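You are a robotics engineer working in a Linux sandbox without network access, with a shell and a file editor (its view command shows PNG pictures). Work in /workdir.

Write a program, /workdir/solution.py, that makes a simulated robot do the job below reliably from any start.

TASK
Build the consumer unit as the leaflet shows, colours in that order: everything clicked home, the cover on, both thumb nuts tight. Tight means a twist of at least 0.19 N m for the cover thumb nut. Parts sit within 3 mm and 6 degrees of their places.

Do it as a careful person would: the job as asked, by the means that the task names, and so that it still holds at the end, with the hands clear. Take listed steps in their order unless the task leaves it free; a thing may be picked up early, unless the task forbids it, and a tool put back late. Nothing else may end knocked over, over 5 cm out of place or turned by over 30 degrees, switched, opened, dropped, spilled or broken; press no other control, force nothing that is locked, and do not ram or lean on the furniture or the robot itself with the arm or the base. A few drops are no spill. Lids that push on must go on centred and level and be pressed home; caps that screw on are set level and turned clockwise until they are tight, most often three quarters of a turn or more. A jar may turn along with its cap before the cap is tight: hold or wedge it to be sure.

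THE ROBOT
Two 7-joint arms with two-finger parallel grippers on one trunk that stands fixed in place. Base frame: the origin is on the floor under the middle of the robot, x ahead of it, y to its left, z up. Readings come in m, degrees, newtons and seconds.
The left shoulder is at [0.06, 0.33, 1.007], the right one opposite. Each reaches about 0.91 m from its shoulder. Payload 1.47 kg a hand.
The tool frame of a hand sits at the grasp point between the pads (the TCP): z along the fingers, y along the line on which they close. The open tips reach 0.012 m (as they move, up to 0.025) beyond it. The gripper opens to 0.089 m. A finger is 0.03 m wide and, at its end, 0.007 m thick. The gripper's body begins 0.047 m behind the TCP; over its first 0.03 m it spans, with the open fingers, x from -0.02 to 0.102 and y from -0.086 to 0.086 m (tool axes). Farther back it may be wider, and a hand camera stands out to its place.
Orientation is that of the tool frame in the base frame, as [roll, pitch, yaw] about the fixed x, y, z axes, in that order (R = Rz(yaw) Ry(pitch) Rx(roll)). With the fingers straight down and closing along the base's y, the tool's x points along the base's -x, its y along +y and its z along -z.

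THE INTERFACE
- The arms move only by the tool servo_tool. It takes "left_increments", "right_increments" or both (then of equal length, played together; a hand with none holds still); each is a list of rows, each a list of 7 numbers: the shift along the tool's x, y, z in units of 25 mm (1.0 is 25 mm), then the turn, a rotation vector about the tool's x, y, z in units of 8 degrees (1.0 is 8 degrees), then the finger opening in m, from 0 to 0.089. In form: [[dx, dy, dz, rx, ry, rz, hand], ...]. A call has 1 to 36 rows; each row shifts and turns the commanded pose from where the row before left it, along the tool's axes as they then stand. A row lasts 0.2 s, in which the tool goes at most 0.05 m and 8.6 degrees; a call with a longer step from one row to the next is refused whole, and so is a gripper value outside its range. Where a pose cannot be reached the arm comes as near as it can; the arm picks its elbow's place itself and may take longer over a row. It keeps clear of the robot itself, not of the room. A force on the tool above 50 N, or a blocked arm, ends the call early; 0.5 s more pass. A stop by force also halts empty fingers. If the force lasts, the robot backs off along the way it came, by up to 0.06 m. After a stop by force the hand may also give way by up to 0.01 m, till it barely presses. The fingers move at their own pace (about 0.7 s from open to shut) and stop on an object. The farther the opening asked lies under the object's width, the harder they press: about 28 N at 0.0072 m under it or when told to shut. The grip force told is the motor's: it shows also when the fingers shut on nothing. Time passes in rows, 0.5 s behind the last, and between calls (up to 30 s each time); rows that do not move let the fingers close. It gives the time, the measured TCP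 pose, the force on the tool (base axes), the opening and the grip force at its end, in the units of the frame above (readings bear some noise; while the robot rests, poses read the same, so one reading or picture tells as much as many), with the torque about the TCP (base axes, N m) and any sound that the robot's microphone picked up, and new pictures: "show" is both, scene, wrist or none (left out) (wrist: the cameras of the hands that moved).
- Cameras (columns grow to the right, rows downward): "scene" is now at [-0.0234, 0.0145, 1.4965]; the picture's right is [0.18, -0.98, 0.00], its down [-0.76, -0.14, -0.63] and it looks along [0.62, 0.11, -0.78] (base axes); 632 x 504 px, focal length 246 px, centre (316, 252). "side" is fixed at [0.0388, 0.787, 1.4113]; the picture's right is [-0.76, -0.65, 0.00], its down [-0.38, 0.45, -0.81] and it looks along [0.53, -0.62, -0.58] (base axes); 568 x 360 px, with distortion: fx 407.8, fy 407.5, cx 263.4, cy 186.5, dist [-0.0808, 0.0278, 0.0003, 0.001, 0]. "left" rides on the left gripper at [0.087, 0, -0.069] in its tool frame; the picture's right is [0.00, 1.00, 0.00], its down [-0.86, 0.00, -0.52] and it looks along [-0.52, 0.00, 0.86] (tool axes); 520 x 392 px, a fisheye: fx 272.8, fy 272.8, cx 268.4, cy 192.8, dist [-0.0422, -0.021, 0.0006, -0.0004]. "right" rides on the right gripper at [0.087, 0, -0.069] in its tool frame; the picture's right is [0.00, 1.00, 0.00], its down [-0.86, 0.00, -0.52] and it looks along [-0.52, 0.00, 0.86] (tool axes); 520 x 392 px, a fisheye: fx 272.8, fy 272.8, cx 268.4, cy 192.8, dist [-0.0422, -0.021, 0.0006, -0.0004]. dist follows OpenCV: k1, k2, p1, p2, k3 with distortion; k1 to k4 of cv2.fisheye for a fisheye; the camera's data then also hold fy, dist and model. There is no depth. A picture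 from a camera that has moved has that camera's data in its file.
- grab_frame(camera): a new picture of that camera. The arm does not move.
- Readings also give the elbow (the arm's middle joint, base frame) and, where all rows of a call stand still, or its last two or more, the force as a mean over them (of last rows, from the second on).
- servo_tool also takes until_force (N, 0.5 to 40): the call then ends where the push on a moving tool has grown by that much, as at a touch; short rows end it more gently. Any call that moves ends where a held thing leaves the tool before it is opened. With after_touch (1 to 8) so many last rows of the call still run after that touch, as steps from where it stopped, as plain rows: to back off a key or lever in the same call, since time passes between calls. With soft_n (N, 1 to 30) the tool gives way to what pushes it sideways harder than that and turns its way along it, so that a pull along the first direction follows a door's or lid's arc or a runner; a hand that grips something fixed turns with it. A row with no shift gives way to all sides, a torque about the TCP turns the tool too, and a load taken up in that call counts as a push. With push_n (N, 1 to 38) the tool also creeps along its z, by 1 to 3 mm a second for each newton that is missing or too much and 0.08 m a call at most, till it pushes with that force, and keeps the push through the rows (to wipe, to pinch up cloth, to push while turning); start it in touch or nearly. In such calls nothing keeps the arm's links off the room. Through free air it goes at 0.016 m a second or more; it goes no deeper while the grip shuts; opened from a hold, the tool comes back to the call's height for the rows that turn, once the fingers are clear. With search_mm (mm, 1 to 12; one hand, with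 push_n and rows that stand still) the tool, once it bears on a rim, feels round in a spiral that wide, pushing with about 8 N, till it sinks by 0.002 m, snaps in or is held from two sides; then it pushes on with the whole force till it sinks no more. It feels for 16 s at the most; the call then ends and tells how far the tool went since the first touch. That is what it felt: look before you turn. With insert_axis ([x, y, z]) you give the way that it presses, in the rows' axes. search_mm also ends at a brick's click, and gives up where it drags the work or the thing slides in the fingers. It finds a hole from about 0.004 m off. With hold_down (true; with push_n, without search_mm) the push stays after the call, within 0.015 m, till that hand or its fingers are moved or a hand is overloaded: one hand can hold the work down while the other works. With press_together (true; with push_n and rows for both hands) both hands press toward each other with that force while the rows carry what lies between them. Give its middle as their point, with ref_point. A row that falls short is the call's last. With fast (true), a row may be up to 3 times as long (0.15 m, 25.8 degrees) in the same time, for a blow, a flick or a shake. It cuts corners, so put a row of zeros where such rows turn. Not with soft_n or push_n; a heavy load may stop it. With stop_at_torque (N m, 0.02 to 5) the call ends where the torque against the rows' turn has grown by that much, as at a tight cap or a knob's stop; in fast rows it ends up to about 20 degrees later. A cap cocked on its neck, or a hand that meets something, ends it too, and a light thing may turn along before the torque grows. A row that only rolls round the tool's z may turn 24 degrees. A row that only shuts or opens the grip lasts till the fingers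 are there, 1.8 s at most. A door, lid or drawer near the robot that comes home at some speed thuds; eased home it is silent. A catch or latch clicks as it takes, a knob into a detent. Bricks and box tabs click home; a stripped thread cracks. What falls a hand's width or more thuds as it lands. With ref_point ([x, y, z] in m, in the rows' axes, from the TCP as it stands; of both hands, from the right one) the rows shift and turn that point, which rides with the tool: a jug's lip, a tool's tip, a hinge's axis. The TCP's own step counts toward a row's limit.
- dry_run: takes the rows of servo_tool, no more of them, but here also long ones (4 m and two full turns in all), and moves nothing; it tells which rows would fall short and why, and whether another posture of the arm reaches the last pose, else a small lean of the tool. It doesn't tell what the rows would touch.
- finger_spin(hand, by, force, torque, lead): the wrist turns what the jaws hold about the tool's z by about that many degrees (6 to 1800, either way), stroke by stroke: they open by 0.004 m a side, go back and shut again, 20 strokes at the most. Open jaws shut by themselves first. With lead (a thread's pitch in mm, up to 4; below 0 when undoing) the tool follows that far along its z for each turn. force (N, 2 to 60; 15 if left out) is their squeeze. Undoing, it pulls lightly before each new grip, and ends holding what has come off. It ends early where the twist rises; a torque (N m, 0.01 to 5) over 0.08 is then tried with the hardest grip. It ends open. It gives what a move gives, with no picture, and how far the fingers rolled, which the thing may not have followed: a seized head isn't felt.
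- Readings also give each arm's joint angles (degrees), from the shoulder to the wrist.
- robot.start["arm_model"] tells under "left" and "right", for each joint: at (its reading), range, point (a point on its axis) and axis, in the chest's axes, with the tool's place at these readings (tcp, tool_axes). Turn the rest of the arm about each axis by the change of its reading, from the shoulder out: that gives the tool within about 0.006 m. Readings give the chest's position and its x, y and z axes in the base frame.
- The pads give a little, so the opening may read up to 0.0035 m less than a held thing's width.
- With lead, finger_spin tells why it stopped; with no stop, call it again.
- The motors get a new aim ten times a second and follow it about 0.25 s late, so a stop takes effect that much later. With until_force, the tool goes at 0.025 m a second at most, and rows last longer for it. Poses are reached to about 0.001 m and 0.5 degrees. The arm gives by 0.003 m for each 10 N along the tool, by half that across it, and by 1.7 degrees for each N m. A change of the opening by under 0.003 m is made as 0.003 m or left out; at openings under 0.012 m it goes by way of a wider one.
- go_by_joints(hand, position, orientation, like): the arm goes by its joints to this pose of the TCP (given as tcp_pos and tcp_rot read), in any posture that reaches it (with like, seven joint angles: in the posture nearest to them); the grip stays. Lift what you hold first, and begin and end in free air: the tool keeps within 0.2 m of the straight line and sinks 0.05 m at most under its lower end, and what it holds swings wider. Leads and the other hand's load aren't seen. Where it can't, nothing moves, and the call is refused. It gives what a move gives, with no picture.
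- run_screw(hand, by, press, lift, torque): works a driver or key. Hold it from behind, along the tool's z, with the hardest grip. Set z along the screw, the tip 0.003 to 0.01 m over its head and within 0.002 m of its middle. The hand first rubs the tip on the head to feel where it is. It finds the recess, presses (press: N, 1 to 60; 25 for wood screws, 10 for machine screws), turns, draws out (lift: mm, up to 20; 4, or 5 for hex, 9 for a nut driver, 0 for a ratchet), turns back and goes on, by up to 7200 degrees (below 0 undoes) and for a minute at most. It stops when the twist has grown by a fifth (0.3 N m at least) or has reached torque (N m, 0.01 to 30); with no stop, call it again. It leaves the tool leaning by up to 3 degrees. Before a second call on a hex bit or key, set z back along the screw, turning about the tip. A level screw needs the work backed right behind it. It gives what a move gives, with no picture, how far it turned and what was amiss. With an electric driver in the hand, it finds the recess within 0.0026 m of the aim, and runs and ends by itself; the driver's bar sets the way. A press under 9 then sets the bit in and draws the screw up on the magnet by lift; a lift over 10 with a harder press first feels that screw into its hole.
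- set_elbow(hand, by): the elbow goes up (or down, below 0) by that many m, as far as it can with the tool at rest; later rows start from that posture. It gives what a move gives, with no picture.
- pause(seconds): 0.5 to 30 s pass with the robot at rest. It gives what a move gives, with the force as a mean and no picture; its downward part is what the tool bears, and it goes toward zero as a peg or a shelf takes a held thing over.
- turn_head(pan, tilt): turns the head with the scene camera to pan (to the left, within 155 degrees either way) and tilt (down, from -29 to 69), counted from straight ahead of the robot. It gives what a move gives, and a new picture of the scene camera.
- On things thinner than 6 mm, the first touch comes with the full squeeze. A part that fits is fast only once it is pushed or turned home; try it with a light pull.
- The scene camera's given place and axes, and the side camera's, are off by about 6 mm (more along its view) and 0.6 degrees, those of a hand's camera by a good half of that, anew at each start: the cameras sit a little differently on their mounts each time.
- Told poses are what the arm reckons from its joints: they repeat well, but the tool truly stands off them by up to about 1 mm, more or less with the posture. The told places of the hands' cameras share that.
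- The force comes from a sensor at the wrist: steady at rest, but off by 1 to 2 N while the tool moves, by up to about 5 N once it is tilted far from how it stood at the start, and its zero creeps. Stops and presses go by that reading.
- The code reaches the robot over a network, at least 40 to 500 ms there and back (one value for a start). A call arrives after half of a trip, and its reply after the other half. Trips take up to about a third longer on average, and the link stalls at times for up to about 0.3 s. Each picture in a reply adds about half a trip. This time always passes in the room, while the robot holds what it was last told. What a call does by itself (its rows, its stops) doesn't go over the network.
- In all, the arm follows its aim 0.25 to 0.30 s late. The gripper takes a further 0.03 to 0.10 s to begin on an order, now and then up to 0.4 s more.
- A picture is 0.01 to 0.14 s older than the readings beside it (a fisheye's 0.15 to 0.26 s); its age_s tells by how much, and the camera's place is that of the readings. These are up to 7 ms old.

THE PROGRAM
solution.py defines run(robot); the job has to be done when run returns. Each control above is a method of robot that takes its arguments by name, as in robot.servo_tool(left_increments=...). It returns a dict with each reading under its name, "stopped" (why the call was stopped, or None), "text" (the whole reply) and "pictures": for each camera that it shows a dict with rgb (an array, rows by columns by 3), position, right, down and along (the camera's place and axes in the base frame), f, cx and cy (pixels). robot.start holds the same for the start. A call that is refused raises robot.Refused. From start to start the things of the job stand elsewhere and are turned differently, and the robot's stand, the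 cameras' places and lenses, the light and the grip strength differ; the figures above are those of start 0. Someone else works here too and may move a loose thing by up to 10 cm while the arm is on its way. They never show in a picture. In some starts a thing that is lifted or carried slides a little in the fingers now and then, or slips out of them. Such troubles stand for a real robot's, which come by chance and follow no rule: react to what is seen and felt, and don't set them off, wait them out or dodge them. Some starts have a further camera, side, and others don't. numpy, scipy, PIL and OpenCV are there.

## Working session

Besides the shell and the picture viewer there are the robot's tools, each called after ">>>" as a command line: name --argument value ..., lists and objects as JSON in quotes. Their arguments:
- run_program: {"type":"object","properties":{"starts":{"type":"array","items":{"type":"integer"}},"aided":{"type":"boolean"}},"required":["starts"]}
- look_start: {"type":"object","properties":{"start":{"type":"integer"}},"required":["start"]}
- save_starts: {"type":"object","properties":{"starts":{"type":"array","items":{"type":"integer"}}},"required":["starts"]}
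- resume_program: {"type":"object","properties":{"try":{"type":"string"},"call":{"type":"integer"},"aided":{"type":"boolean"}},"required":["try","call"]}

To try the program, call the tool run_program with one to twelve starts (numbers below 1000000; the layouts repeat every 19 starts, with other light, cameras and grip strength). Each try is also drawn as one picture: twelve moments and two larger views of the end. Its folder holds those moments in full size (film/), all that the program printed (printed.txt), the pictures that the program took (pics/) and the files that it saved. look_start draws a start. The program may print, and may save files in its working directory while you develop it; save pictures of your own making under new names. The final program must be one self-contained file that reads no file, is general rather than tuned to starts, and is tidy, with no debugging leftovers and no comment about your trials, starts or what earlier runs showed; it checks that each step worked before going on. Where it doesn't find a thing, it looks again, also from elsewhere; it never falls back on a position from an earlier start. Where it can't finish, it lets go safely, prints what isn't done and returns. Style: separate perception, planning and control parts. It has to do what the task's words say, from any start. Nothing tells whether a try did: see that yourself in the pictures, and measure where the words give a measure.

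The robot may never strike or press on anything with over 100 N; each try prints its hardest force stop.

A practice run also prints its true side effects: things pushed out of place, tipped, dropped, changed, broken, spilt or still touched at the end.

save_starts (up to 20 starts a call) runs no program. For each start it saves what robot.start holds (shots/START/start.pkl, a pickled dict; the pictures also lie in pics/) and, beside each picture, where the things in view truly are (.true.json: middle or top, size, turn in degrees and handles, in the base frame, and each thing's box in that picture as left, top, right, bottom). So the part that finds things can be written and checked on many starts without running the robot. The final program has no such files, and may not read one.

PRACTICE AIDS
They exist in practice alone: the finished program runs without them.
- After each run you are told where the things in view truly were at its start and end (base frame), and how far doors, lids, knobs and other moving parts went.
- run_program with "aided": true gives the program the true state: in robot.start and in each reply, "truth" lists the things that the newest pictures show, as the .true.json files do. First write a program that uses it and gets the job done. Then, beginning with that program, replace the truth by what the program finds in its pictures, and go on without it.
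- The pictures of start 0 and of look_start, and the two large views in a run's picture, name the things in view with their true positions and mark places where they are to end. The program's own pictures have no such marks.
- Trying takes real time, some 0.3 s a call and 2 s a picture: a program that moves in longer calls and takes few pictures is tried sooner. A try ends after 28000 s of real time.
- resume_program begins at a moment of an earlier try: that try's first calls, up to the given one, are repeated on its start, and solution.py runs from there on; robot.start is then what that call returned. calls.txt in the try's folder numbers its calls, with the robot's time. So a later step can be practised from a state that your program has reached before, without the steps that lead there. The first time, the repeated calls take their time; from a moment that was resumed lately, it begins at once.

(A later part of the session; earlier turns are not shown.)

```bash
cd /workdir; cat dev/base.py dev/kin.py dev/e9.py
```

```text
import numpy as np, cv2, pickle, time
from scipy.spatial.transform import Rotation as Rot

def rpy(a): return Rot.from_euler('xyz', a, degrees=True).as_matrix()
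def to_rpy(R): return Rot.from_matrix(R).as_euler('xyz', degrees=True)
def Rz(a): return Rot.from_euler('z', a, degrees=True).as_matrix()
def Ry(a): return Rot.from_euler('y', a, degrees=True).as_matrix()
def Rx(a): return Rot.from_euler('x', a, degrees=True).as_matrix()
DOWN = rpy([180, 0, 180])
CAM_P = np.array([0.087, 0, -0.069])
CAM_R = np.array([[0, 1, 0], [-0.8558, 0, -0.5173], [-0.5173, 0, 0.8558]]).T

class Arm:
    def __init__(s, robot, side):
        s.robot, s.side = robot, side
        s.last = robot.start
        s.grip = 0.089
    def pose(s):
        return np.array(s.last[s.side + '_tcp_pos']), rpy(s.last[s.side + '_tcp_rot'])
    def rows(s, p0, R0, p1, R1, grip, step=0.04, turn=8.0):
        rv = Rot.from_matrix(R0.T @ R1).as_rotvec(degrees=True)
        n = int(max(1, np.ceil(np.linalg.norm(p1 - p0) / step), np.ceil(np.linalg.norm(rv) / turn)))
        out = []
        R = R0
        for i in range(n):
            out.append([*(R.T @ (p1 - p0) / n / 0.025), *(rv / n / 8), grip])
            R = R @ Rot.from_rotvec(rv / n, degrees=True).as_matrix()
        return [[float(v) for v in r] for r in out]
    def servo(s, rows, **kw):
        s.last = s.robot.servo_tool(**{s.side + '_increments': rows}, **kw)
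        return s.last
    def move(s, p, R=None, grip=None, step=0.04, turn=8.0, **kw):
        p0, R0 = s.pose()
        if R is None: R = R0
        if grip is not None: s.grip = grip
        rows = s.rows(p0, R0, np.array(p, float), R, s.grip, step, turn)
        for i in range(0, len(rows), 36):
            r = s.servo(rows[i:i + 36], **kw)
            if r['stopped']: print('stopped', r['stopped']); break
        p1, R1 = s.pose()
        e = np.linalg.norm(p1 - p); a = np.degrees(Rot.from_matrix(R1.T @ R).magnitude())
        if e > 0.003 or a > 1.5: print(s.side, 'miss', np.round(p1 - p, 4), round(a, 1), r['text'][:300])
        return r
    def look(s, campos, target, yaw=0.0):
        """camera at campos looking at target, tool x roughly to -x turned by yaw"""
        al = np.array(target, float) - campos; al /= np.linalg.norm(al)
        right = Rz(yaw) @ np.array([0, 1., 0]); right -= al * (right @ al); right /= np.linalg.norm(right)
        Rc = np.array([right, np.cross(al, right), al]).T
        R = Rc @ CAM_R.T
        u, _, vt = np.linalg.svd(R); R = u @ vt
        return np.array(campos) - R @ CAM_P, R

class Chain:
    def __init__(s, model, chest):
        s.q0 = np.radians(model['at']); s.lim = np.radians(model['range'])
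        s.pt = np.array(model['point']) + chest
        s.ax = np.array(model['axis'], float); s.ax /= np.linalg.norm(s.ax, axis=1)[:, None]
        s.p0 = np.array(model['tcp']) + chest
        u, _, vt = np.linalg.svd(np.array(model['tool_axes']).T); s.R0 = u @ vt
        s.K = np.array([[[0, -a[2], a[1]], [a[2], 0, -a[0]], [-a[1], a[0], 0]] for a in s.ax])
    def fk(s, q):
        q = np.atleast_2d(q); n = len(q)
        R = np.tile(np.eye(3), (n, 1, 1)); t = np.zeros((n, 3)); P = []; A = []
        for i in range(7):
            P.append(R @ s.pt[i] + t); A.append(R @ s.ax[i])
            d = (q[:, i] - s.q0[i])[:, None, None]
            Ri = np.eye(3) + np.sin(d) * s.K[i] + (1 - np.cos(d)) * (s.K[i] @ s.K[i])
            R = R @ Ri; t = P[-1] - R @ s.pt[i]
        return R @ s.p0 + t, R @ s.R0, np.stack(P, 1), np.stack(A, 1)
    def ik(s, p, R, q, iters=60):
        q = np.array(np.broadcast_to(q, (len(p), 7)))
        for it in range(iters):
            pp, RR, P, A = s.fk(q)
            e = np.concatenate([p - pp, 0.2 * Rot.from_matrix(R @ RR.transpose(0, 2, 1)).as_rotvec()], 1)
            J = np.concatenate([np.cross(A, pp[:, None] - P), 0.2 * A], 2).transpose(0, 2, 1)
            H = J @ J.transpose(0, 2, 1) + 3e-4 * np.eye(6)
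            dq = (J.transpose(0, 2, 1) @ np.linalg.solve(H, e[..., None]))[..., 0]
            dq *= np.minimum(1, 0.4 / (np.abs(dq).max(1, keepdims=True) + 1e-9))
            q = np.clip(q + dq, s.lim[:, 0] + 0.03, s.lim[:, 1] - 0.03)
        return q, np.linalg.norm(e, axis=1)

class Bot:
    def __init__(s, robot, model=None):
        s.robot = robot; s.last = robot.start; s.shots = []
        model = robot.start.get('arm_model') or MODEL
        if 'left_tcp_pos' not in s.last: s.last = robot.pause(seconds=0.5)
        s.cmd = {h: s.pose(h) for h in ('left', 'right')}
        s.chain = {h: Chain(model[h], np.array([0, 0, 1.007])) for h in ('left', 'right')}
        s.grip = {h: s.last[h + '_finger_gap'] for h in ('left', 'right')}
    def pose(s, h): return np.array(s.last[h + '_tcp_pos']), rpy(s.last[h + '_tcp_rot'])
    def q(s, h): return np.radians(s.last[h + '_joint angles'])
    def solve(s, h, p, R):
        c = s.chain[h]; sg = -1 if h == 'left' else 1
        az = np.degrees(np.arctan2(p[1] - c.pt[0][1], p[0] - c.pt[0][0]))
        seeds = np.radians([[sg * (az + b * 0.5), 30, -sg * b, 80, 0, 60, j7] for b in (0, -30, 30) for j7 in (-120, 0, 120)])
        q, e = c.ik(np.tile(p, (len(seeds), 1)), np.tile(R, (len(seeds), 1, 1)), seeds)
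        d = np.degrees(q)
        cost = e * 1e4 + (np.abs(d[:, 2]) + np.abs(d[:, 4])) / 100 + np.maximum(np.abs(d[:, 6]) - 150, 0) / 10
        k = cost.argmin()
        return q[k], e[k]
    def go(s, h, p, R):
        q, e = s.solve(h, np.array(p, float), R)
        if e > 0.001: print('unreachable', h, p, e); return None
        try:
            s.last = s.robot.go_by_joints(hand=h, position=[float(v) for v in p], orientation=[float(v) for v in to_rpy(R)], like=[float(v) for v in np.degrees(q)])
        except s.robot.Refused as ex:
            print('refused', ex); return None
        s.cmd[h] = (np.array(p, float), R)
        if s.last['stopped']: print('go', h, s.last['stopped'])
        return s.last
    def servo(s, h, rows, **kw):
        s.last = s.robot.servo_tool(**{h + '_increments': rows}, **kw)
        if s.last['stopped'] or 'push_n' in kw: s.cmd[h] = s.pose(h)
        return s.last
    def move(s, h, p, R=None, grip=None, step=0.04, turn=8.0, **kw):
        p0, R0 = s.cmd[h]
        if R is None: R = R0
        s.cmd[h] = (np.array(p, float), R)
        if grip is not None: s.grip[h] = grip
        rows = Arm.rows(None, p0, R0, np.array(p, float), R, min(0.089, s.grip[h]), step, turn)
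        for i in range(0, len(rows), 36):
            r = s.servo(h, rows[i:i + 36], **kw)
            if r['stopped']: break
        return r
    def hand(s, h, g):
        s.grip[h] = g
        return s.servo(h, [[0, 0, 0, 0, 0, 0, g]])
    def snap(s, h, tag=''):
        r = s.robot.grab_frame(camera=h); d = dict(r['pictures'][h]); d['tcp'] = s.pose(h) if h in s.chain else None
        d['hand'] = h; d['tag'] = tag; d['gap'] = s.last.get(h + '_finger_gap'); d['truth'] = r.get('truth')
        s.shots.append(d); return d
    def view(s, h, target, dist, yaw, tilt=0.0, tag=''):
        R = Rz(yaw) @ Ry(tilt) @ DOWN
        p = np.array(target) - dist * (R @ CAM_R[:, 2]) - R @ CAM_P
        if s.go(h, p, R) is None: return None
        s.last = s.robot.pause(seconds=0.5)
        return s.snap(h, tag)
    def say(s, h, tag):
        r = s.last
        extra = [l for l in r['text'].split('\n') if l and not l.startswith(('clock', 'left_', 'right_', 'chest', 'head pan', 'left joints', 'right joints'))]
        print(tag, 't', r['clock'], r[h + '_tcp_pos'], r[h + '_tcp_rot'], 'F', r[h + '_ft_force'], 'T', r[h + '_torque'], 'gap', r[h + '_finger_gap'], r[h + '_finger_force'], (r['stopped'] or '')[:60], [e[:200] for e in extra if e != r['stopped']])
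    def save(s): pickle.dump(s.shots, open('shots.pkl', 'wb'))

UP = np.array([0, 0, 1.])
def tip(g): return 0.012 + np.sqrt(0.055 ** 2 - (g / 2 - 0.008) ** 2) - 0.0411
B0 = np.array([0.69535, 0.13561, 0.74]); BR = Rz(-89.87)
def W(x, y, z): return B0 + BR @ np.array([x, y, z]) * 1e-3

MODEL = {'left': {'at': [52.0, -19.24, -14.32, 114.02, -4.69, 84.68, -140.91], 'range': [[-175.0, 175.0], [-116.0, 118.0], [-175.0, 175.0], [-3.0, 181.0], [-175.0, 175.0], [-95.0, 178.0], [-175.0, 175.0]], 'point': [[0.06, 0.33, 0.0], [0.06, 0.33, 0.0], [0.0005, 0.4061, 0.2766], [0.0403, 0.3762, 0.2934], [0.3154, 0.1626, 0.3386], [0.3154, 0.1626, 0.3386], [0.3745, 0.1149, 0.2416]], 'axis': [[0.0, 0.0, -1.0], [0.788, 0.6157, 0.0], [0.2029, -0.2597, -0.9441], [0.6197, 0.7806, -0.0815], [-0.7751, 0.625, 0.0926], [0.6277, 0.7785, -0.0002], [0.0, 0.0002, 1.0]], 'slides': [False, False, False, False, False, False, False], 'tcp': [0.3745, 0.1149, 0.0918], 'tool_axes': [[-1.0, -0.0037, 0.0], [-0.0037, 1.0, -0.0002], [0.0, -0.0002, -1.0]]}, 'right': {'at': [80.76, -31.8, -47.48, 121.67, -23.14, 81.79, -138.49], 'range': [[-175.0, 175.0], [-116.0, 118.0], [-175.0, 175.0], [-3.0, 181.0], [-175.0, 175.0], [-95.0, 178.0], [-175.0, 175.0]], 'point': [[0.06, -0.33, 0.0], [0.06, -0.33, 0.0], [0.0352, -0.4824, 0.249], [0.0782, -0.4589, 0.2677], [0.3602, -0.2506, 0.2893], [0.3602, -0.2506, 0.2893], [0.4172, -0.2004, 0.1923]], 'axis': [[0.0, 0.0, 1.0], [-0.987, 0.1605, 0.0], [-0.0846, -0.5202, 0.8499], [-0.5665, 0.7268, 0.3884], [0.7421, 0.6549, -0.143], [-0.6617, 0.7497, -0.0006], [0.0002, -0.0006, -1.0]], 'slides': [False, False, False, False, False, False, False], 'tcp': [0.4172, -0.2005, 0.0425], 'tool_axes': [[-1.0, 0.0014, -0.0002], [0.0014, 1.0, -0.0006], [0.0002, -0.0006, -1.0]]}}
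def run(robot):
    b = Bot(robot)
    park = {'left': [0.36, 0.40, 1.05], 'right': [0.36, -0.40, 1.05]}
    for h in ('left', 'right'):
        b.go(h, park[h], Rz(180) @ DOWN); b.hand(h, 0.0)
    views = {'left': [(0.55, 0.47), (0.74, 0.42), (0.74, 0.14), (0.55, 0.27), (0.55, 0.07)], 'right': [(0.55, -0.43), (0.74, -0.38), (0.74, -0.14), (0.55, -0.25), (0.55, -0.07)]}
    for h in ('left', 'right'):
        for x, y in views[h]:
            b.view(h, [x, y, 0.74], 0.33, 180, 31, 'survey')
        if h == 'left': cal = [([0.68, 0.12, 0.74], 0.27, 90, 0), ([0.68, 0.10, 0.74], 0.27, -90, 0), ([0.68, 0.12, 0.74], 0.27, -35, 0)]
        else: cal = [([0.67, 0.06, 0.74], 0.27, 75, -5), ([0.66, 0.03, 0.74], 0.27, -100, 20), ([0.67, 0.08, 0.74], 0.28, -10, 0)]
        for tg, d, yaw, tilt in cal: b.view(h, tg, d, yaw, tilt, 'cal')
        b.go(h, park[h], Rz(180) @ DOWN)
    b.save()
```

```bash
cd /workdir; cat dev/cam.py dev/fit.py dev/fitbase.py dev/fitparts.py dev/sheet.py
```

```text
import numpy as np, cv2, pickle
from scipy.spatial.transform import Rotation as Rot
from scipy.optimize import least_squares
def ortho(R):
    u,_,vt=np.linalg.svd(R); return u@vt
class View:
    def __init__(s,d,mount=np.zeros(6)):
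        s.d=d; s.rgb=d['rgb']; s.R0=ortho(np.array([d['right'],d['down'],d['along']]).T); s.p0=np.array(d['position'])
        s.f=np.array([d['f'],d.get('fy',d['f'])]); s.c=np.array([d['cx'],d['cy']]); s.k=np.array(d['dist']); s.set(mount)
    def set(s,m):
        s.R=s.R0@Rot.from_rotvec(m[3:]).as_matrix(); s.p=s.p0+s.R0@m[:3]
    def project(s,X):
        v=(X-s.p)@s.R; r=np.hypot(v[...,0],v[...,1])+1e-12; t=np.arctan2(r,v[...,2]); t2=t*t; k=s.k
        td=t*(1+t2*(k[0]+t2*(k[1]+t2*(k[2]+t2*k[3]))))
        return v[...,:2]*(td/r)[...,None]*s.f+s.c
    def rays(s,uv):
        q=(np.asarray(uv,float)-s.c)/s.f; td=np.hypot(q[...,0],q[...,1])+1e-12; t=td.copy(); k=s.k
        for _ in range(12):
            t2=t*t; t=np.minimum(td/(1+t2*(k[0]+t2*(k[1]+t2*(k[2]+t2*k[3])))),1.45)
        return np.concatenate([q*(np.sin(t)/td)[...,None],np.cos(t)[...,None]],-1)@s.R.T
    def plane(s,o,ex,ey,w,h,res):
        g=np.stack(np.meshgrid(np.arange(w),np.arange(h)),-1)*res
        uv=s.project(np.array(o)+g[...,:1]*np.array(ex)+g[...,1:]*np.array(ey)).astype(np.float32)
        return cv2.remap(s.rgb,uv[...,0],uv[...,1],cv2.INTER_CUBIC),uv
import sys; sys.path.insert(0,'dev')
from cam import *
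from scipy.ndimage import map_coordinates
np.set_printoptions(precision=2,suppress=True,linewidth=170)
def box(x0,x1,y0,y1,z0,z1): return ('b',np.array([[min(x0,x1),min(y0,y1),z0],[max(x0,x1),max(y0,y1),z1]])*1e-3)
def drum(x,y,r,z0,z1): return ('c',np.array([x,y,r,z0,z1])*1e-3)
def ring(x,y,r,z): return ('r',np.array([x,y,r,z,z])*1e-3)
def samples(solids,counts=None,sp=0.003,eye=None):
    P=[];T=[];C=[];it=iter(counts or [])
    def n(L):
        k=next(it) if counts else max(2,int(L/sp)); C.append(k); return (np.arange(k)+0.5)/k
    for kind,b in solids:
        if kind=='b':
            for a in range(3):
                f=n(b[1,a]-b[0,a])
                for i in (0,1):
                    for j in (0,1):
                        p=np.zeros((len(f),3)); p[:,a]=b[0,a]+f*(b[1,a]-b[0,a]); p[:,(a+1)%3]=b[i,(a+1)%3]; p[:,(a+2)%3]=b[j,(a+2)%3]
                        P.append(p); T.append(np.tile(np.eye(3)[a],(len(f),1)))
        else:
            x,y,r,z0,z1=b; a=n(max(2*np.pi*r*1.5,0.03))*2*np.pi
            for z in ((z0,z1) if kind=='c' else (z0,)):
                P.append(np.c_[x+r*np.cos(a),y+r*np.sin(a),np.full(len(a),z)]); T.append(np.c_[-np.sin(a),np.cos(a),0*a])
            if kind=='c':
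                f=n((z1-z0)*1.5); a0=np.arctan2(eye[1]-y,eye[0]-x); da=np.arccos(min(1,r/np.hypot(eye[1]-y,eye[0]-x)))
                for a in (a0+da,a0-da):
                    P.append(np.c_[np.full(len(f),x+r*np.cos(a)),np.full(len(f),y+r*np.sin(a)),z0+f*(z1-z0)]); T.append(np.tile([0,0,1.],(len(f),1)))
    return np.concatenate(P),np.concatenate(T),C
def inside(solids,P):
    m=np.zeros(len(P),bool)
    for kind,b in solids:
        if kind=='b': m|=((P>b[0])&(P<b[1])).all(1)
        elif kind=='c': m|=(np.hypot(P[:,0]-b[0],P[:,1]-b[1])<b[2])&(P[:,2]>b[3])&(P[:,2]<b[4])
    return m
def cast(solids,o,D):
    t=np.full(len(D),np.inf); D=np.where(np.abs(D)<1e-9,1e-9,D)
    for kind,b in solids:
        if kind=='b':
            a,c=(b[0]-o)/D,(b[1]-o)/D; t0=np.minimum(a,c).max(1); t1=np.maximum(a,c).min(1)
        elif kind=='c':
            q=o[:2]-b[:2]; A=(D[:,:2]**2).sum(1); B=D[:,:2]@q; disc=B*B-A*(q@q-b[2]**2); sq=np.sqrt(np.maximum(disc,0))
            a,c=(b[3]-o[2])/D[:,2],(b[4]-o[2])/D[:,2]
            t0=np.maximum((-B-sq)/A,np.minimum(a,c)); t1=np.where(disc>0,np.minimum((-B+sq)/A,np.maximum(a,c)),-1)
        else: continue
        t=np.where((t1-t0>2e-3)&(t0>0),np.minimum(t,t0),t)
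    return t
def selfmask(uv,gap=0.089):
    u,v=uv[...,0],uv[...,1]
    return (u>4)&(u<515)&(v>4)&(v<325)&(np.hypot(u-268,v-193)<255)&~((v>228)&(np.abs(u-268)>85))
def match(v,solids,R,t,reach,sp=0.003,mask=selfmask):
    eye=R.T@(v.p-t); P,T,C=samples(solids,sp=sp,eye=eye)
    a=np.cross(T,[0.0,0,1]); a[np.abs(T[:,2])>0.9]=[1,0,0]; b=np.cross(T,a)
    occ=np.stack([inside(solids,P+2e-4*(i*a+j*b)) for i in (1,-1) for j in (1,-1)],1).sum(1)
    isring=np.concatenate([np.full(len(samples([s],sp=sp,eye=eye)[0]),s[0]=='r') for s in solids])
    isside=np.concatenate([(np.abs(samples([s],sp=sp,eye=eye)[1][:,2])>0.9)&(s[0]=="c") for s in solids])
    ok=((occ!=2)&(occ!=4))|isring|(isside&(occ<4))
    d=np.linalg.norm(P-eye,axis=1)
    ok&=cast(solids,eye,P-eye)>1-0.0008/d
    W=P@R.T+t; uv=v.project(W); tt=v.project(W+1e-4*T@R.T)-uv; L=np.linalg.norm(tt,axis=1); tt/=L[:,None]+1e-12
    ok&=mask(uv)&(L/1e-4*d/273>0.3)
    idx=np.where(ok)[0]; uv=uv[idx]; tt=tt[idx]; nn=np.c_[-tt[:,1],tt[:,0]]
    s=np.arange(-reach-1,reach+1.01,0.5)
    if not hasattr(v,'img'): v.img=cv2.GaussianBlur(np.log(v.rgb.astype(np.float32)+20),(0,0),0.6)
    prof=0
    for k in (-1.2,0,1.2):
        g=(uv[:,None]+s[None,:,None]*nn[:,None]+k*tt[:,None]).astype(np.float32)
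        prof=prof+cv2.remap(cv2.GaussianBlur(v.rgb.astype(np.float32),(0,0),0.6),g[...,0],g[...,1],cv2.INTER_CUBIC)/3
    G=np.linalg.norm(prof[:,2:]-prof[:,:-2],axis=2); s=s[1:-1]
    pk=(G[:,1:-1]>=G[:,:-2])&(G[:,1:-1]>G[:,2:])
    sc=np.where(pk,G[:,1:-1]*np.exp(-0.5*(s[1:-1]/(0.7*reach))**2),0); k=sc.argmax(1)+1; r=np.arange(len(k))
    g0,g1,g2=G[r,k-1],G[r,k],G[r,k+1]; off=s[k]+0.25*(g0-g2)/(g0-2*g1+g2-1e-9)
    good=(sc.max(1)>0)&(g1>7)
    return dict(C=C,idx=idx[good],uv=(uv+off[:,None]*nn)[good],n=nn[good],w=np.minimum(g1[good]/30,1),eye=eye,all=uv)
def fit(V,model,par,free,posef,reaches=(5,3,2,1.5),mount=None,jitter=False,sp=0.003,mask=selfmask):
    names=list(free); x=np.r_[[par[k] for k in names],mount if mount is not None else [],np.zeros(6*len(V) if jitter else 0)]; n=len(names)
    x0=x.copy()
    def apply(x):
        p=dict(par); p.update(zip(names,x))
        if mount is not None:
            for k,v in enumerate(V):
                v.set(x[n:n+6]*1e-3)
                if jitter: j=x[n+6+6*k:n+12+6*k]*1e-3; v.p=v.p+j[:3]; v.R=Rot.from_rotvec(j[3:]).as_matrix()@v.R
        return p
    for reach in reaches:
        p=apply(x); R,t=posef(p); M=[match(v,model(p),R,t,reach,sp,mask) for v in V]
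        def one(p,k,cache):
            v,m=V[k],M[k]; R,t=posef(p)
            P=cache[k] if cache else samples(model(p),m['C'],eye=m['eye'])[0][m['idx']]
            return ((v.project(P@R.T+t)-m['uv'])*m['n']).sum(1)
        w0=np.concatenate([m['w'] for m in M])
        def res(x,cache=None):
            p=apply(x); return np.concatenate([one(p,k,cache) for k in range(len(V))])
        for it in range(3):
            p=apply(x); cache=[samples(model(p),m['C'],eye=m['eye'])[0][m['idx']] for m in M]
            r=res(x,cache)
            if it==0: J=np.stack([(res(x+0.01*np.eye(len(x))[i],cache if i>=n or names[i][0]=='_' else None)-r)/0.01 for i in range(len(x))],1)
            w=w0/(1+(r/(0.3*reach))**2)
            pri=np.full(len(x),1e-2)
            if jitter: pri[n+6:]=np.tile([30,30,30,10,10,10],len(V))
            x=x-np.linalg.solve((J.T*w)@J+np.diag(pri),(J.T*w)@r+pri*(x-x0))
        r=res(x); print('reach',reach,'n',len(r),'med',round(np.median(np.abs(r)),3))
    p=apply(x); print({k:round(float(p[k]),2) for k in names})
    if mount is not None: print('mount',x[n:n+6], 'jit',x[n+6:].reshape(-1,6).std(0) if jitter else '')
    return p,(x[n:n+6] if mount is not None else None)
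def draw(V,solids,R,t,fn,sc=2,cols=2,crop=None,mask=selfmask):
    ims=[]
    for v in V:
        m=match(v,solids,R,t,1.5,0.0015,mask); im=cv2.resize(v.rgb[:,:,::-1],None,fx=sc,fy=sc,interpolation=cv2.INTER_CUBIC).copy()
        for u in (m['all']+0.5)*sc-0.5: cv2.circle(im,(int(u[0]*16),int(u[1]*16)),8,(255,0,255),-1,cv2.LINE_AA,4)
        if crop:
            c=np.clip((m['all'].mean(0)*sc).astype(int),crop//2,np.array(im.shape[1::-1])-crop//2); im=im[c[1]-crop//2:c[1]+crop//2,c[0]-crop//2:c[0]+crop//2]
        ims.append(im)
    while len(ims)%cols: ims.append(0*ims[0])
    cv2.imwrite(fn,np.vstack([np.hstack(ims[k:k+cols]) for k in range(0,len(ims),cols)]))
def planar(p): return Rot.from_euler('z',p['_yaw'],degrees=True).as_matrix(),np.array([p['_x'],p['_y'],p['_z']])*1e-3
from fit import *
S=pickle.load(open('runs/006_start0/shots.pkl','rb'))
V=[View(S[i]) for i in (0,1,2,3,4,5,6,7,8,11,12)]
def model(p):
    g=type('o',(),p); L,W,T=g.L/2,g.W/2,g.T
    s=[box(-L,L,-W,W,0,g.fl),box(-L,L,W-T,W,0,g.H),box(-L,L,-W,-W+T,0,g.H),box(L-T,L,-W,W,0,g.H),box(-L,-L+T,-W,W,0,g.H)]
    s+=[box(g.rx-g.rl,g.rx+g.rl,g.ry-g.rw,g.ry+g.rw,g.fl,g.rz),box(g.rx-g.bl,g.rx+g.bl,g.ry-g.bw,g.ry+g.bw,g.rz,g.bz)]
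    for k in (-1,1): s+=[box(g.rx+k*g.rl,g.rx+k*(g.rl+g.et),g.ry-g.ew,g.ry+g.ew,g.fl,g.ez),ring(k*g.hx,g.hy,g.hr,g.fl),drum(k*g.px,k*g.py,g.pr,g.fl,g.pz),drum(k*g.px,k*g.py,g.sr,g.pz,g.sz)]
    for x in (g.nx,g.ex):
        a,b,t=g.sl,g.sw,g.st
        s+=[box(x-a-t,x+a+t,g.sy+b,g.sy+b+t,g.fl,g.sh),box(x-a-t,x+a+t,g.sy-b-t,g.sy-b,g.fl,g.sh),box(x-a-t,x-a,g.sy-b-t,g.sy+b+t,g.fl,g.sh),box(x+a,x+a+t,g.sy-b-t,g.sy+b+t,g.fl,g.sh)]
    return s
par=dict(_x=695.4,_y=134,_z=740,_yaw=-89.9,L=290,W=190,T=3,H=25,fl=8,rx=0,rl=117.5,ry=-12,rw=17.5,rz=18,bl=115,bw=5,bz=19,et=6,ew=20,ez=31,hx=35,hy=-75,hr=9.5,px=124,py=72,pr=6,pz=64,sr=2.5,sz=78,nx=-82,ex=28,sl=40.5,sw=7.5,st=2.5,sy=64,sh=15)
if __name__=='__main__':
    p,m=fit(V,model,par,['_x','_y','_yaw','H','ry','rz','hy','hx','sy','nx','ex','px','py'],planar,(4,3,2),mount=np.array([3.8,0,1.4,0,-7,3.5]),sp=0.004)
    p,m=fit(V,model,p,[k for k in p if k not in('_z','bl')],planar,(3,2,2,1.5,1.5),mount=m,jitter=True,sp=0.003)
    pickle.dump((p,m,[(v.p,v.R) for v in V]),open('/tmp/base.pkl','wb'))
    draw([V[i] for i in (7,9)],model(p),*planar(p),'v/a.png',sc=1.8)
from fit import *
S=pickle.load(open('runs/006_start0/shots.pkl','rb'))
ML=np.array([4.02,-0.36,1.75,-1.56,-7.86,3.09])*1e-3; MR=np.array([0.32,4.11,-3.84,-6.85,3.5,-3.16])*1e-3
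def VV(*idx): return [View(S[i],ML if S[i]['hand']=='left' else MR) for i in idx]
def G(p): return type('o',(),p)
def module(p):
    g=G(p); w=g.w/2
    s=[box(-w,w,-g.l,g.l,g.nz,g.sh),box(-w,w,-g.l,-g.nw,0,g.nz),box(-w,w,g.nw,g.l,0,g.nz),box(-w+g.ins,w-g.ins,-g.nl,g.nl,g.sh,g.top)]
    if 'ty' in p: s+=[box(-g.tw,g.tw,g.ty-g.tl,g.ty+g.tl,g.top,g.tz)]
    return s
def lying(p):
    R=Rot.from_euler('z',p['_yaw'],degrees=True).as_matrix()@Rot.from_euler('y',p['sg']*90,degrees=True).as_matrix()
    return R,np.array([p['_x'],p['_y'],p['_z']])*1e-3-R@np.array([0,0,p['hh']*1e-3])
def near(V,X,lim=0.3): return [v for v in V if selfmask(v.project(np.array(X))) and np.linalg.norm(v.p-X)<lim]
if __name__=='__main__':
    base=dict(l=41,nz=5,sh=48,nw=17.7,ins=0.5,nl=22.5,top=68,_z=740)
    V=VV(34,35,23,24,25)
    p=dict(base,w=17.6,ty=-10,tl=4,tw=5,tz=77,_x=535,_y=-146,_yaw=-89)
    p,_=fit(V,module,p,[k for k in p if k not in ('_z',)],planar,(4,3,2,1.5),sp=0.002); draw(V[:4],module(p),*planar(p),'v/a0.png',2.4,4,440)
    V=VV(26,27,28,29)
    p=dict(base,w=35.6,ty=-10,tl=4,tw=12,tz=77,_x=598,_y=-272,_z=757.8,_yaw=-102,sg=1,hh=38.5)
    p,_=fit(V,module,p,[k for k in p if k not in ('sg','hh')],lying,(6,4,3,2,1.5),sp=0.002); draw(V[:4],module(p),*lying(p),'v/a1.png',2.4,4,440)
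    V=VV(32,33,29,27)
    def blank(p):
        g=G(p); return [box(-g.w,g.w,-g.l,g.l,g.a,g.b),box(-g.w2,g.w2,-g.l2,g.l2,g.b,g.c),box(-g.w0,g.w0,-g.l0,g.l0,0,g.a)]
    p=dict(w=8.7,l=26,a=6,b=8,w2=7,l2=14,c=20,w0=8.5,l0=22,_x=649,_y=-352,_z=740,_yaw=117)
    p,_=fit(V,blank,p,[k for k in p if k not in ('_z',)],planar,(3,2,1.5),sp=0.001); draw(V[:4],blank(p),*planar(p),'v/a2.png',4,4,440)
    V=VV(16,1,2,3)
    def grom(p):
        g=G(p); return [drum(0,0,g.r0,0,g.a),drum(0,0,g.r1,g.a,g.b),drum(0,0,g.r2,g.b,g.c)]
    p=dict(r0=9.4,a=7,r1=13.5,b=10,r2=8,c=22,_x=502,_y=157,_z=740,_yaw=0)
    p,_=fit(V,grom,p,['_x','_y'],planar,(3,2,1.5),sp=0.001); draw(V[:4],grom(p),*planar(p),'v/a3.png',5,4,440)
    cv2.imwrite('v/a.png',np.vstack([cv2.imread(f'v/a{i}.png') for i in range(4)]))
import sys,pickle,cv2,numpy as np
# sheet.py pkl out scale cols idx... (idx may be i@x0,y0,x1,y1)
S=pickle.load(open(sys.argv[1],'rb')); sc=float(sys.argv[3]); cols=int(sys.argv[4])
ims=[]
for a in sys.argv[5:]:
    i,*c=a.split('@'); im=S[int(i)]['rgb'][:,:,::-1]
    if c:
        x0,y0,x1,y1=map(int,c[0].split(',')); im=im[y0:y1,x0:x1]
    im=cv2.resize(im,None,fx=sc,fy=sc,interpolation=cv2.INTER_CUBIC).copy()
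    cv2.putText(im,i+' '+str(S[int(i)].get('tag','')),(5,18),0,0.55,(0,255,255),2); ims.append(im)
H=max(i.shape[0] for i in ims);W=max(i.shape[1] for i in ims)
m=np.zeros((H*((len(ims)+cols-1)//cols),W*min(cols,len(ims)),3),np.uint8)
for j,i in enumerate(ims): m[(j//cols)*H:(j//cols)*H+i.shape[0],(j%cols)*W:(j%cols)*W+i.shape[1]]=i
cv2.imwrite(sys.argv[2],m); print(len(S))
```

>>> run_program --starts '[10,11,12,13,14,15,16,17,18]'

```text
start 10: the program ran to its end; ended at 80 s after 54 calls; force stops 0; side effects: none; picture: runs/013_start10/film.png
truly, at the start (base frame, m): consumer unit cover middle [0.591, 0.383, 0.761], turned 98.0 degrees; main switch module middle [0.73, -0.251, 0.778], turned -83.0 degrees; surge module middle [0.869, -0.331, 0.749], turned -104.0 degrees; earth leakage module middle [0.492, -0.475, 0.758], turned -70.0 degrees; purple breaker middle [0.604, -0.312, 0.778], turned -91.0 degrees; purple breaker middle [0.453, -0.135, 0.778], turned -78.0 degrees; blue breaker middle [0.763, -0.319, 0.778], turned -101.0 degrees; yellow breaker middle [0.587, -0.393, 0.778], turned -83.0 degrees; green breaker middle [0.584, -0.201, 0.778], turned -95.0 degrees; green breaker middle [0.577, -0.264, 0.778], turned -76.0 degrees; neutral bar middle [0.504, 0.079, 0.747], turned -1.0 degrees; earth bar middle [0.765, 0.042, 0.747], turned -106.0 degrees; cable grommet middle [0.73, -0.182, 0.751], turned 36.0 degrees; cable grommet middle [0.414, -0.249, 0.751], turned 172.0 degrees; blanking plate middle [0.733, -0.382, 0.75], turned 133.0 degrees; cover thumb nut middle [0.488, -0.251, 0.747], turned 117.0 degrees
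truly, at the end (base frame, m): consumer unit cover middle [0.591, 0.383, 0.761], turned 98.0 degrees; main switch module middle [0.73, -0.251, 0.778], turned -83.0 degrees; surge module middle [0.869, -0.331, 0.749], turned -104.0 degrees; earth leakage module middle [0.492, -0.475, 0.758], turned -70.0 degrees; purple breaker middle [0.604, -0.312, 0.778], turned -91.0 degrees; purple breaker middle [0.453, -0.135, 0.778], turned -78.0 degrees; blue breaker middle [0.763, -0.319, 0.778], turned -101.0 degrees; yellow breaker middle [0.587, -0.393, 0.778], turned -83.0 degrees; green breaker middle [0.584, -0.201, 0.778], turned -95.0 degrees; green breaker middle [0.577, -0.264, 0.778], turned -76.0 degrees; neutral bar middle [0.504, 0.079, 0.747], turned -1.0 degrees; earth bar middle [0.765, 0.042, 0.747], turned -106.0 degrees; cable grommet middle [0.73, -0.182, 0.751], turned 36.0 degrees; cable grommet middle [0.414, -0.249, 0.751], turned 172.0 degrees; blanking plate middle [0.733, -0.382, 0.75], turned 133.0 degrees; cover thumb nut middle [0.488, -0.251, 0.747], turned 117.0 degrees

start 11: the program ran to its end; ended at 85 s after 54 calls; force stops 0; side effects: none; picture: runs/013_start11/film.png
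truly, at the start (base frame, m): consumer unit cover middle [0.768, 0.386, 0.761], turned 70.0 degrees; main switch module middle [0.865, -0.337, 0.758], turned -63.0 degrees; surge module middle [0.496, -0.43, 0.749], turned 31.0 degrees; earth leakage module middle [0.606, -0.396, 0.758], turned 101.0 degrees; purple breaker middle [0.628, -0.285, 0.778], turned -73.0 degrees; purple breaker middle [0.521, -0.244, 0.778], turned -74.0 degrees; blue breaker middle [0.759, -0.227, 0.778], turned -102.0 degrees; yellow breaker middle [0.739, -0.333, 0.778], turned -114.0 degrees; green breaker middle [0.653, -0.212, 0.778], turned -89.0 degrees; green breaker middle [0.52, -0.305, 0.778], turned -104.0 degrees; neutral bar middle [0.815, -0.134, 0.747], turned -109.0 degrees; earth bar middle [0.523, -0.082, 0.747], turned 114.0 degrees; cable grommet middle [0.552, -0.189, 0.751], turned 72.0 degrees; cable grommet middle [0.583, -0.492, 0.751], turned 66.0 degrees; blanking plate middle [0.848, -0.441, 0.75], turned 111.0 degrees; cover thumb nut middle [0.594, 0.221, 0.747], turned 103.0 degrees
truly, at the end (base frame, m): consumer unit cover middle [0.768, 0.386, 0.761], turned 70.0 degrees; main switch module middle [0.865, -0.337, 0.758], turned -63.0 degrees; surge module middle [0.496, -0.43, 0.749], turned 31.0 degrees; earth leakage module middle [0.606, -0.396, 0.758], turned 101.0 degrees; purple breaker middle [0.628, -0.285, 0.778], turned -73.0 degrees; purple breaker middle [0.521, -0.244, 0.778], turned -74.0 degrees; blue breaker middle [0.759, -0.227, 0.778], turned -102.0 degrees; yellow breaker middle [0.739, -0.333, 0.778], turned -114.0 degrees; green breaker middle [0.653, -0.212, 0.778], turned -89.0 degrees; green breaker middle [0.52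, -0.305, 0.778], turned -104.0 degrees; neutral bar middle [0.815, -0.134, 0.747], turned -109.0 degrees; earth bar middle [0.523, -0.082, 0.747], turned 114.0 degrees; cable grommet middle [0.552, -0.189, 0.751], turned 72.0 degrees; cable grommet middle [0.583, -0.492, 0.751], turned 66.0 degrees; blanking plate middle [0.848, -0.441, 0.75], turned 111.0 degrees; cover thumb nut middle [0.594, 0.221, 0.747], turned 103.0 degrees

start 12: the program ran to its end; ended at 73 s after 54 calls; force stops 0; side effects: none; picture: runs/013_start12/film.png
truly, at the start (base frame, m): consumer unit cover middle [0.665, 0.433, 0.761], turned 172.0 degrees; main switch module middle [0.767, -0.187, 0.758], turned -82.0 degrees; surge module middle [0.694, -0.406, 0.749], turned -142.0 degrees; earth leakage module middle [0.576, -0.493, 0.758], turned 175.0 degrees; purple breaker middle [0.649, -0.256, 0.778], turned -104.0 degrees; purple breaker middle [0.534, -0.179, 0.778], turned -92.0 degrees; blue breaker middle [0.765, -0.3, 0.778], turned -73.0 degrees; yellow breaker middle [0.574, -0.329, 0.778], turned -107.0 degrees; green breaker middle [0.648, -0.188, 0.778], turned -68.0 degrees; green breaker middle [0.533, -0.242, 0.778], turned -79.0 degrees; neutral bar middle [0.635, 0.223, 0.747], turned -167.0 degrees; earth bar middle [0.49, 0.006, 0.747], turned 76.0 degrees; cable grommet middle [0.487, -0.31, 0.751], turned -24.0 degrees; cable grommet middle [0.537, -0.088, 0.751], turned -96.0 degrees; blanking plate middle [0.822, -0.415, 0.75], turned 163.0 degrees; cover thumb nut middle [0.532, 0.143, 0.747], turned -46.0 degrees
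truly, at the end (base frame, m): consumer unit cover middle [0.665, 0.433, 0.761], turned 172.0 degrees; main switch module middle [0.767, -0.187, 0.758], turned -82.0 degrees; surge module middle [0.694, -0.406, 0.749], turned -142.0 degrees; earth leakage module middle [0.576, -0.493, 0.758], turned 175.0 degrees; purple breaker middle [0.649, -0.256, 0.778], turned -104.0 degrees; purple breaker middle [0.534, -0.179, 0.778], turned -92.0 degrees; blue breaker middle [0.765, -0.3, 0.778], turned -73.0 degrees; yellow breaker middle [0.574, -0.329, 0.778], turned -107.0 degrees; green breaker middle [0.648, -0.188, 0.778], turned -68.0 degrees; green breaker middle [0.533, -0.242, 0.778], turned -79.0 degrees; neutral bar middle [0.635, 0.223, 0.747], turned -167.0 degrees; earth bar middle [0.49, 0.006, 0.747], turned 76.0 degrees; cable grommet middle [0.487, -0.31, 0.751], turned -24.0 degrees; cable grommet middle [0.537, -0.088, 0.751], turned -96.0 degrees; blanking plate middle [0.822, -0.415, 0.75], turned 163.0 degrees; cover thumb nut middle [0.532, 0.143, 0.747], turned -46.0 degrees

start 13: the program ran to its end; ended at 86 s after 54 calls; force stops 0; side effects: none; picture: runs/013_start13/film.png
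truly, at the start (base frame, m): consumer unit cover middle [0.653, 0.574, 0.761], turned 69.0 degrees; main switch module middle [0.758, -0.073, 0.758], turned -1.0 degrees; surge module middle [0.528, -0.335, 0.749], turned -103.0 degrees; earth leakage module middle [0.47, -0.226, 0.758], turned 102.0 degrees; purple breaker middle [0.601, -0.118, 0.778], turned -86.0 degrees; purple breaker middle [0.459, -0.022, 0.778], turned -94.0 degrees; blue breaker middle [0.744, -0.188, 0.778], turned -118.0 degrees; yellow breaker middle [0.594, -0.169, 0.778], turned -94.0 degrees; green breaker middle [0.603, -0.074, 0.778], turned -79.0 degrees; green breaker middle [0.487, -0.102, 0.778], turned -93.0 degrees; neutral bar middle [0.463, 0.346, 0.747], turned -50.0 degrees; earth bar middle [0.486, 0.222, 0.747], turned -86.0 degrees; cable grommet middle [0.434, 0.171, 0.751], turned -136.0 degrees; cable grommet middle [0.568, 0.296, 0.751], turned 133.0 degrees; blanking plate middle [0.48, 0.036, 0.75], turned 27.0 degrees; cover thumb nut middle [0.406, -0.089, 0.747], turned 108.0 degrees
truly, at the end (base frame, m): consumer unit cover middle [0.653, 0.574, 0.761], turned 69.0 degrees; main switch module middle [0.758, -0.073, 0.758], turned -1.0 degrees; surge module middle [0.528, -0.335, 0.749], turned -103.0 degrees; earth leakage module middle [0.47, -0.226, 0.758], turned 102.0 degrees; purple breaker middle [0.601, -0.118, 0.778], turned -86.0 degrees; purple breaker middle [0.459, -0.022, 0.778], turned -94.0 degrees; blue breaker middle [0.744, -0.188, 0.778], turned -118.0 degrees; yellow breaker middle [0.594, -0.169, 0.778], turned -94.0 degrees; green breaker middle [0.603, -0.074, 0.778], turned -79.0 degrees; green breaker middle [0.487, -0.102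, 0.778], turned -93.0 degrees; neutral bar middle [0.463, 0.346, 0.747], turned -50.0 degrees; earth bar middle [0.486, 0.222, 0.747], turned -86.0 degrees; cable grommet middle [0.434, 0.171, 0.751], turned -136.0 degrees; cable grommet middle [0.568, 0.296, 0.751], turned 133.0 degrees; blanking plate middle [0.48, 0.036, 0.75], turned 27.0 degrees; cover thumb nut middle [0.406, -0.089, 0.747], turned 108.0 degrees

start 14: the program ran to its end; ended at 70 s after 54 calls; force stops 0; side effects: none; picture: runs/013_start14/film.png
truly, at the start (base frame, m): consumer unit cover middle [0.668, 0.515, 0.761], turned 73.0 degrees; main switch module middle [0.797, -0.062, 0.758], turned 28.0 degrees; surge module middle [0.821, -0.284, 0.749], turned 87.0 degrees; earth leakage module middle [0.556, -0.297, 0.758], turned 34.0 degrees; purple breaker middle [0.654, -0.133, 0.778], turned -64.0 degrees; purple breaker middle [0.504, -0.091, 0.778], turned -84.0 degrees; blue breaker middle [0.752, -0.153, 0.778], turned -90.0 degrees; yellow breaker middle [0.617, -0.197, 0.778], turned -79.0 degrees; green breaker middle [0.628, -0.075, 0.778], turned -94.0 degrees; green breaker middle [0.51, -0.168, 0.778], turned -99.0 degrees; neutral bar middle [0.583, -0.017, 0.747], turned -31.0 degrees; earth bar middle [0.56, 0.186, 0.747], turned 82.0 degrees; cable grommet middle [0.506, 0.265, 0.751], turned 110.0 degrees; cable grommet middle [0.467, -0.273, 0.751], turned 25.0 degrees; blanking plate middle [0.502, -0.024, 0.75], turned -160.0 degrees; cover thumb nut middle [0.56, 0.067, 0.747], turned 30.0 degrees
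truly, at the end (base frame, m): consumer unit cover middle [0.668, 0.515, 0.761], turned 73.0 degrees; main switch module middle [0.797, -0.062, 0.758], turned 28.0 degrees; surge module middle [0.821, -0.284, 0.749], turned 87.0 degrees; earth leakage module middle [0.556, -0.297, 0.758], turned 34.0 degrees; purple breaker middle [0.654, -0.133, 0.778], turned -64.0 degrees; purple breaker middle [0.504, -0.091, 0.778], turned -84.0 degrees; blue breaker middle [0.752, -0.153, 0.778], turned -90.0 degrees; yellow breaker middle [0.617, -0.197, 0.778], turned -79.0 degrees; green breaker middle [0.628, -0.075, 0.778], turned -94.0 degrees; green breaker middle [0.51, -0.168, 0.778], turned -99.0 degrees; neutral bar middle [0.583, -0.017, 0.747], turned -31.0 degrees; earth bar middle [0.56, 0.186, 0.747], turned 82.0 degrees; cable grommet middle [0.506, 0.265, 0.751], turned 110.0 degrees; cable grommet middle [0.467, -0.273, 0.751], turned 25.0 degrees; blanking plate middle [0.502, -0.024, 0.75], turned -160.0 degrees; cover thumb nut middle [0.56, 0.067, 0.747], turned 30.0 degrees

start 15: the program ran to its end; ended at 74 s after 54 calls; force stops 0; side effects: none; picture: runs/013_start15/film.png
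truly, at the start (base frame, m): consumer unit cover middle [0.651, 0.473, 0.761], turned -19.0 degrees; main switch module middle [0.782, -0.151, 0.758], turned -114.0 degrees; surge module middle [0.713, -0.372, 0.749], turned 63.0 degrees; earth leakage module middle [0.529, -0.358, 0.758], turned 140.0 degrees; purple breaker middle [0.642, -0.183, 0.778], turned -98.0 degrees; purple breaker middle [0.527, -0.137, 0.778], turned -106.0 degrees; blue breaker middle [0.807, -0.229, 0.778], turned -107.0 degrees; yellow breaker middle [0.675, -0.276, 0.778], turned -84.0 degrees; green breaker middle [0.642, -0.117, 0.778], turned -82.0 degrees; green breaker middle [0.499, -0.186, 0.778], turned -93.0 degrees; neutral bar middle [0.531, 0.183, 0.747], turned -166.0 degrees; earth bar middle [0.548, 0.028, 0.747], turned -71.0 degrees; cable grommet middle [0.589, -0.231, 0.751], turned -177.0 degrees; cable grommet middle [0.481, -0.047, 0.751], turned -51.0 degrees; blanking plate middle [0.902, -0.216, 0.75], turned -5.0 degrees; cover thumb nut middle [0.535, 0.246, 0.747], turned 44.0 degrees
truly, at the end (base frame, m): consumer unit cover middle [0.651, 0.473, 0.761], turned -19.0 degrees; main switch module middle [0.782, -0.151, 0.758], turned -114.0 degrees; surge module middle [0.713, -0.372, 0.749], turned 63.0 degrees; earth leakage module middle [0.529, -0.358, 0.758], turned 140.0 degrees; purple breaker middle [0.642, -0.183, 0.778], turned -98.0 degrees; purple breaker middle [0.527, -0.137, 0.778], turned -106.0 degrees; blue breaker middle [0.807, -0.229, 0.778], turned -107.0 degrees; yellow breaker middle [0.675, -0.276, 0.778], turned -84.0 degrees; green breaker middle [0.642, -0.117, 0.778], turned -82.0 degrees; green breaker middle [0.499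, -0.186, 0.778], turned -93.0 degrees; neutral bar middle [0.531, 0.183, 0.747], turned -166.0 degrees; earth bar middle [0.548, 0.028, 0.747], turned -71.0 degrees; cable grommet middle [0.589, -0.231, 0.751], turned -177.0 degrees; cable grommet middle [0.481, -0.047, 0.751], turned -51.0 degrees; blanking plate middle [0.902, -0.216, 0.75], turned -5.0 degrees; cover thumb nut middle [0.535, 0.246, 0.747], turned 44.0 degrees

start 16: the program ran to its end; ended at 81 s after 54 calls; force stops 0; side effects: none; picture: runs/013_start16/film.png
truly, at the start (base frame, m): consumer unit cover middle [0.617, 0.517, 0.761], turned -121.0 degrees; main switch module middle [0.829, -0.045, 0.758], turned -61.0 degrees; surge module middle [0.684, -0.377, 0.749], turned -59.0 degrees; earth leakage module middle [0.871, -0.166, 0.758], turned 96.0 degrees; purple breaker middle [0.604, -0.149, 0.778], turned -88.0 degrees; purple breaker middle [0.489, -0.048, 0.778], turned -79.0 degrees; blue breaker middle [0.747, -0.128, 0.778], turned -92.0 degrees; yellow breaker middle [0.64, -0.207, 0.778], turned -116.0 degrees; green breaker middle [0.623, -0.083, 0.778], turned -107.0 degrees; green breaker middle [0.495, -0.111, 0.778], turned -100.0 degrees; neutral bar middle [0.448, 0.182, 0.747], turned -17.0 degrees; earth bar middle [0.476, 0.041, 0.747], turned -122.0 degrees; cable grommet middle [0.766, 0.067, 0.751], turned -9.0 degrees; cable grommet middle [0.449, -0.241, 0.751], turned -62.0 degrees; blanking plate middle [0.696, -0.277, 0.75], turned -55.0 degrees; cover thumb nut middle [0.508, 0.125, 0.747], turned -73.0 degrees
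truly, at the end (base frame, m): consumer unit cover middle [0.617, 0.517, 0.761], turned -121.0 degrees; main switch module middle [0.829, -0.045, 0.758], turned -61.0 degrees; surge module middle [0.684, -0.377, 0.749], turned -59.0 degrees; earth leakage module middle [0.871, -0.166, 0.758], turned 96.0 degrees; purple breaker middle [0.604, -0.149, 0.778], turned -88.0 degrees; purple breaker middle [0.489, -0.048, 0.778], turned -79.0 degrees; blue breaker middle [0.747, -0.128, 0.778], turned -92.0 degrees; yellow breaker middle [0.64, -0.207, 0.778], turned -116.0 degrees; green breaker middle [0.623, -0.083, 0.778], turned -107.0 degrees; green breaker middle [0.495, -0.111, 0.778], turned -100.0 degrees; neutral bar middle [0.448, 0.182, 0.747], turned -17.0 degrees; earth bar middle [0.476, 0.041, 0.747], turned -122.0 degrees; cable grommet middle [0.766, 0.067, 0.751], turned -9.0 degrees; cable grommet middle [0.449, -0.241, 0.751], turned -62.0 degrees; blanking plate middle [0.696, -0.277, 0.75], turned -55.0 degrees; cover thumb nut middle [0.508, 0.125, 0.747], turned -73.0 degrees

start 17: the program ran to its end; ended at 75 s after 54 calls; force stops 0; side effects: none; picture: runs/013_start17/film.png
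truly, at the start (base frame, m): consumer unit cover middle [0.655, 0.423, 0.761], turned 70.0 degrees; main switch module middle [0.779, -0.154, 0.758], turned 86.0 degrees; surge module middle [0.555, -0.433, 0.749], turned 167.0 degrees; earth leakage module middle [0.708, -0.45, 0.758], turned -18.0 degrees; purple breaker middle [0.654, -0.253, 0.778], turned -99.0 degrees; purple breaker middle [0.515, -0.195, 0.778], turned -96.0 degrees; blue breaker middle [0.798, -0.27, 0.778], turned -111.0 degrees; yellow breaker middle [0.658, -0.331, 0.778], turned -94.0 degrees; green breaker middle [0.614, -0.157, 0.778], turned -121.0 degrees; green breaker middle [0.509, -0.237, 0.778], turned -87.0 degrees; neutral bar middle [0.509, 0.069, 0.752], turned -88.0 degrees; earth bar middle [0.466, -0.014, 0.747], turned 87.0 degrees; cable grommet middle [0.565, 0.154, 0.751], turned 96.0 degrees; cable grommet middle [0.561, 0.018, 0.751], turned -71.0 degrees; blanking plate middle [0.56, -0.32, 0.75], turned 100.0 degrees; cover thumb nut middle [0.552, 0.093, 0.747], turned 10.0 degrees
truly, at the end (base frame, m): consumer unit cover middle [0.655, 0.423, 0.761], turned 70.0 degrees; main switch module middle [0.779, -0.154, 0.758], turned 86.0 degrees; surge module middle [0.555, -0.433, 0.749], turned 167.0 degrees; earth leakage module middle [0.708, -0.45, 0.758], turned -18.0 degrees; purple breaker middle [0.654, -0.253, 0.778], turned -99.0 degrees; purple breaker middle [0.515, -0.195, 0.778], turned -96.0 degrees; blue breaker middle [0.798, -0.27, 0.778], turned -111.0 degrees; yellow breaker middle [0.658, -0.331, 0.778], turned -94.0 degrees; green breaker middle [0.614, -0.157, 0.778], turned -121.0 degrees; green breaker middle [0.509, -0.237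, 0.778], turned -87.0 degrees; neutral bar middle [0.509, 0.069, 0.752], turned -88.0 degrees; earth bar middle [0.466, -0.014, 0.747], turned 87.0 degrees; cable grommet middle [0.565, 0.154, 0.751], turned 96.0 degrees; cable grommet middle [0.561, 0.018, 0.751], turned -71.0 degrees; blanking plate middle [0.56, -0.32, 0.75], turned 100.0 degrees; cover thumb nut middle [0.552, 0.093, 0.747], turned 10.0 degrees

start 18: the program ran to its end; ended at 87 s after 54 calls; force stops 0; side effects: none; picture: runs/013_start18/film.png
truly, at the start (base frame, m): consumer unit cover middle [0.645, 0.537, 0.761], turned 174.0 degrees; main switch module middle [0.616, -0.293, 0.758], turned -126.0 degrees; surge module middle [0.476, -0.305, 0.749], turned -178.0 degrees; earth leakage module middle [0.768, -0.31, 0.758], turned -123.0 degrees; purple breaker middle [0.649, -0.095, 0.778], turned -66.0 degrees; purple breaker middle [0.512, -0.023, 0.778], turned -125.0 degrees; blue breaker middle [0.738, -0.034, 0.778], turned -102.0 degrees; yellow breaker middle [0.583, -0.187, 0.778], turned -57.0 degrees; green breaker middle [0.621, -0.026, 0.778], turned -94.0 degrees; green breaker middle [0.499, -0.097, 0.778], turned -89.0 degrees; neutral bar middle [0.483, 0.076, 0.747], turned 106.0 degrees; earth bar middle [0.569, 0.15, 0.747], turned -61.0 degrees; cable grommet middle [0.535, 0.272, 0.751], turned -24.0 degrees; cable grommet middle [0.824, 0.308, 0.751], turned 68.0 degrees; blanking plate middle [0.467, -0.177, 0.75], turned 121.0 degrees; cover thumb nut middle [0.547, 0.059, 0.747], turned -62.0 degrees
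truly, at the end (base frame, m): consumer unit cover middle [0.645, 0.537, 0.761], turned 174.0 degrees; main switch module middle [0.616, -0.293, 0.758], turned -126.0 degrees; surge module middle [0.476, -0.305, 0.749], turned -178.0 degrees; earth leakage module middle [0.768, -0.31, 0.758], turned -123.0 degrees; purple breaker middle [0.649, -0.095, 0.778], turned -66.0 degrees; purple breaker middle [0.512, -0.023, 0.778], turned -125.0 degrees; blue breaker middle [0.738, -0.034, 0.778], turned -102.0 degrees; yellow breaker middle [0.583, -0.187, 0.778], turned -57.0 degrees; green breaker middle [0.621, -0.026, 0.778], turned -94.0 degrees; green breaker middle [0.499, -0.097, 0.778], turned -89.0 degrees; neutral bar middle [0.483, 0.076, 0.747], turned 106.0 degrees; earth bar middle [0.569, 0.15, 0.747], turned -61.0 degrees; cable grommet middle [0.535, 0.272, 0.751], turned -24.0 degrees; cable grommet middle [0.824, 0.308, 0.751], turned 68.0 degrees; blanking plate middle [0.467, -0.177, 0.75], turned 121.0 degrees; cover thumb nut middle [0.547, 0.059, 0.747], turned -62.0 degrees
```

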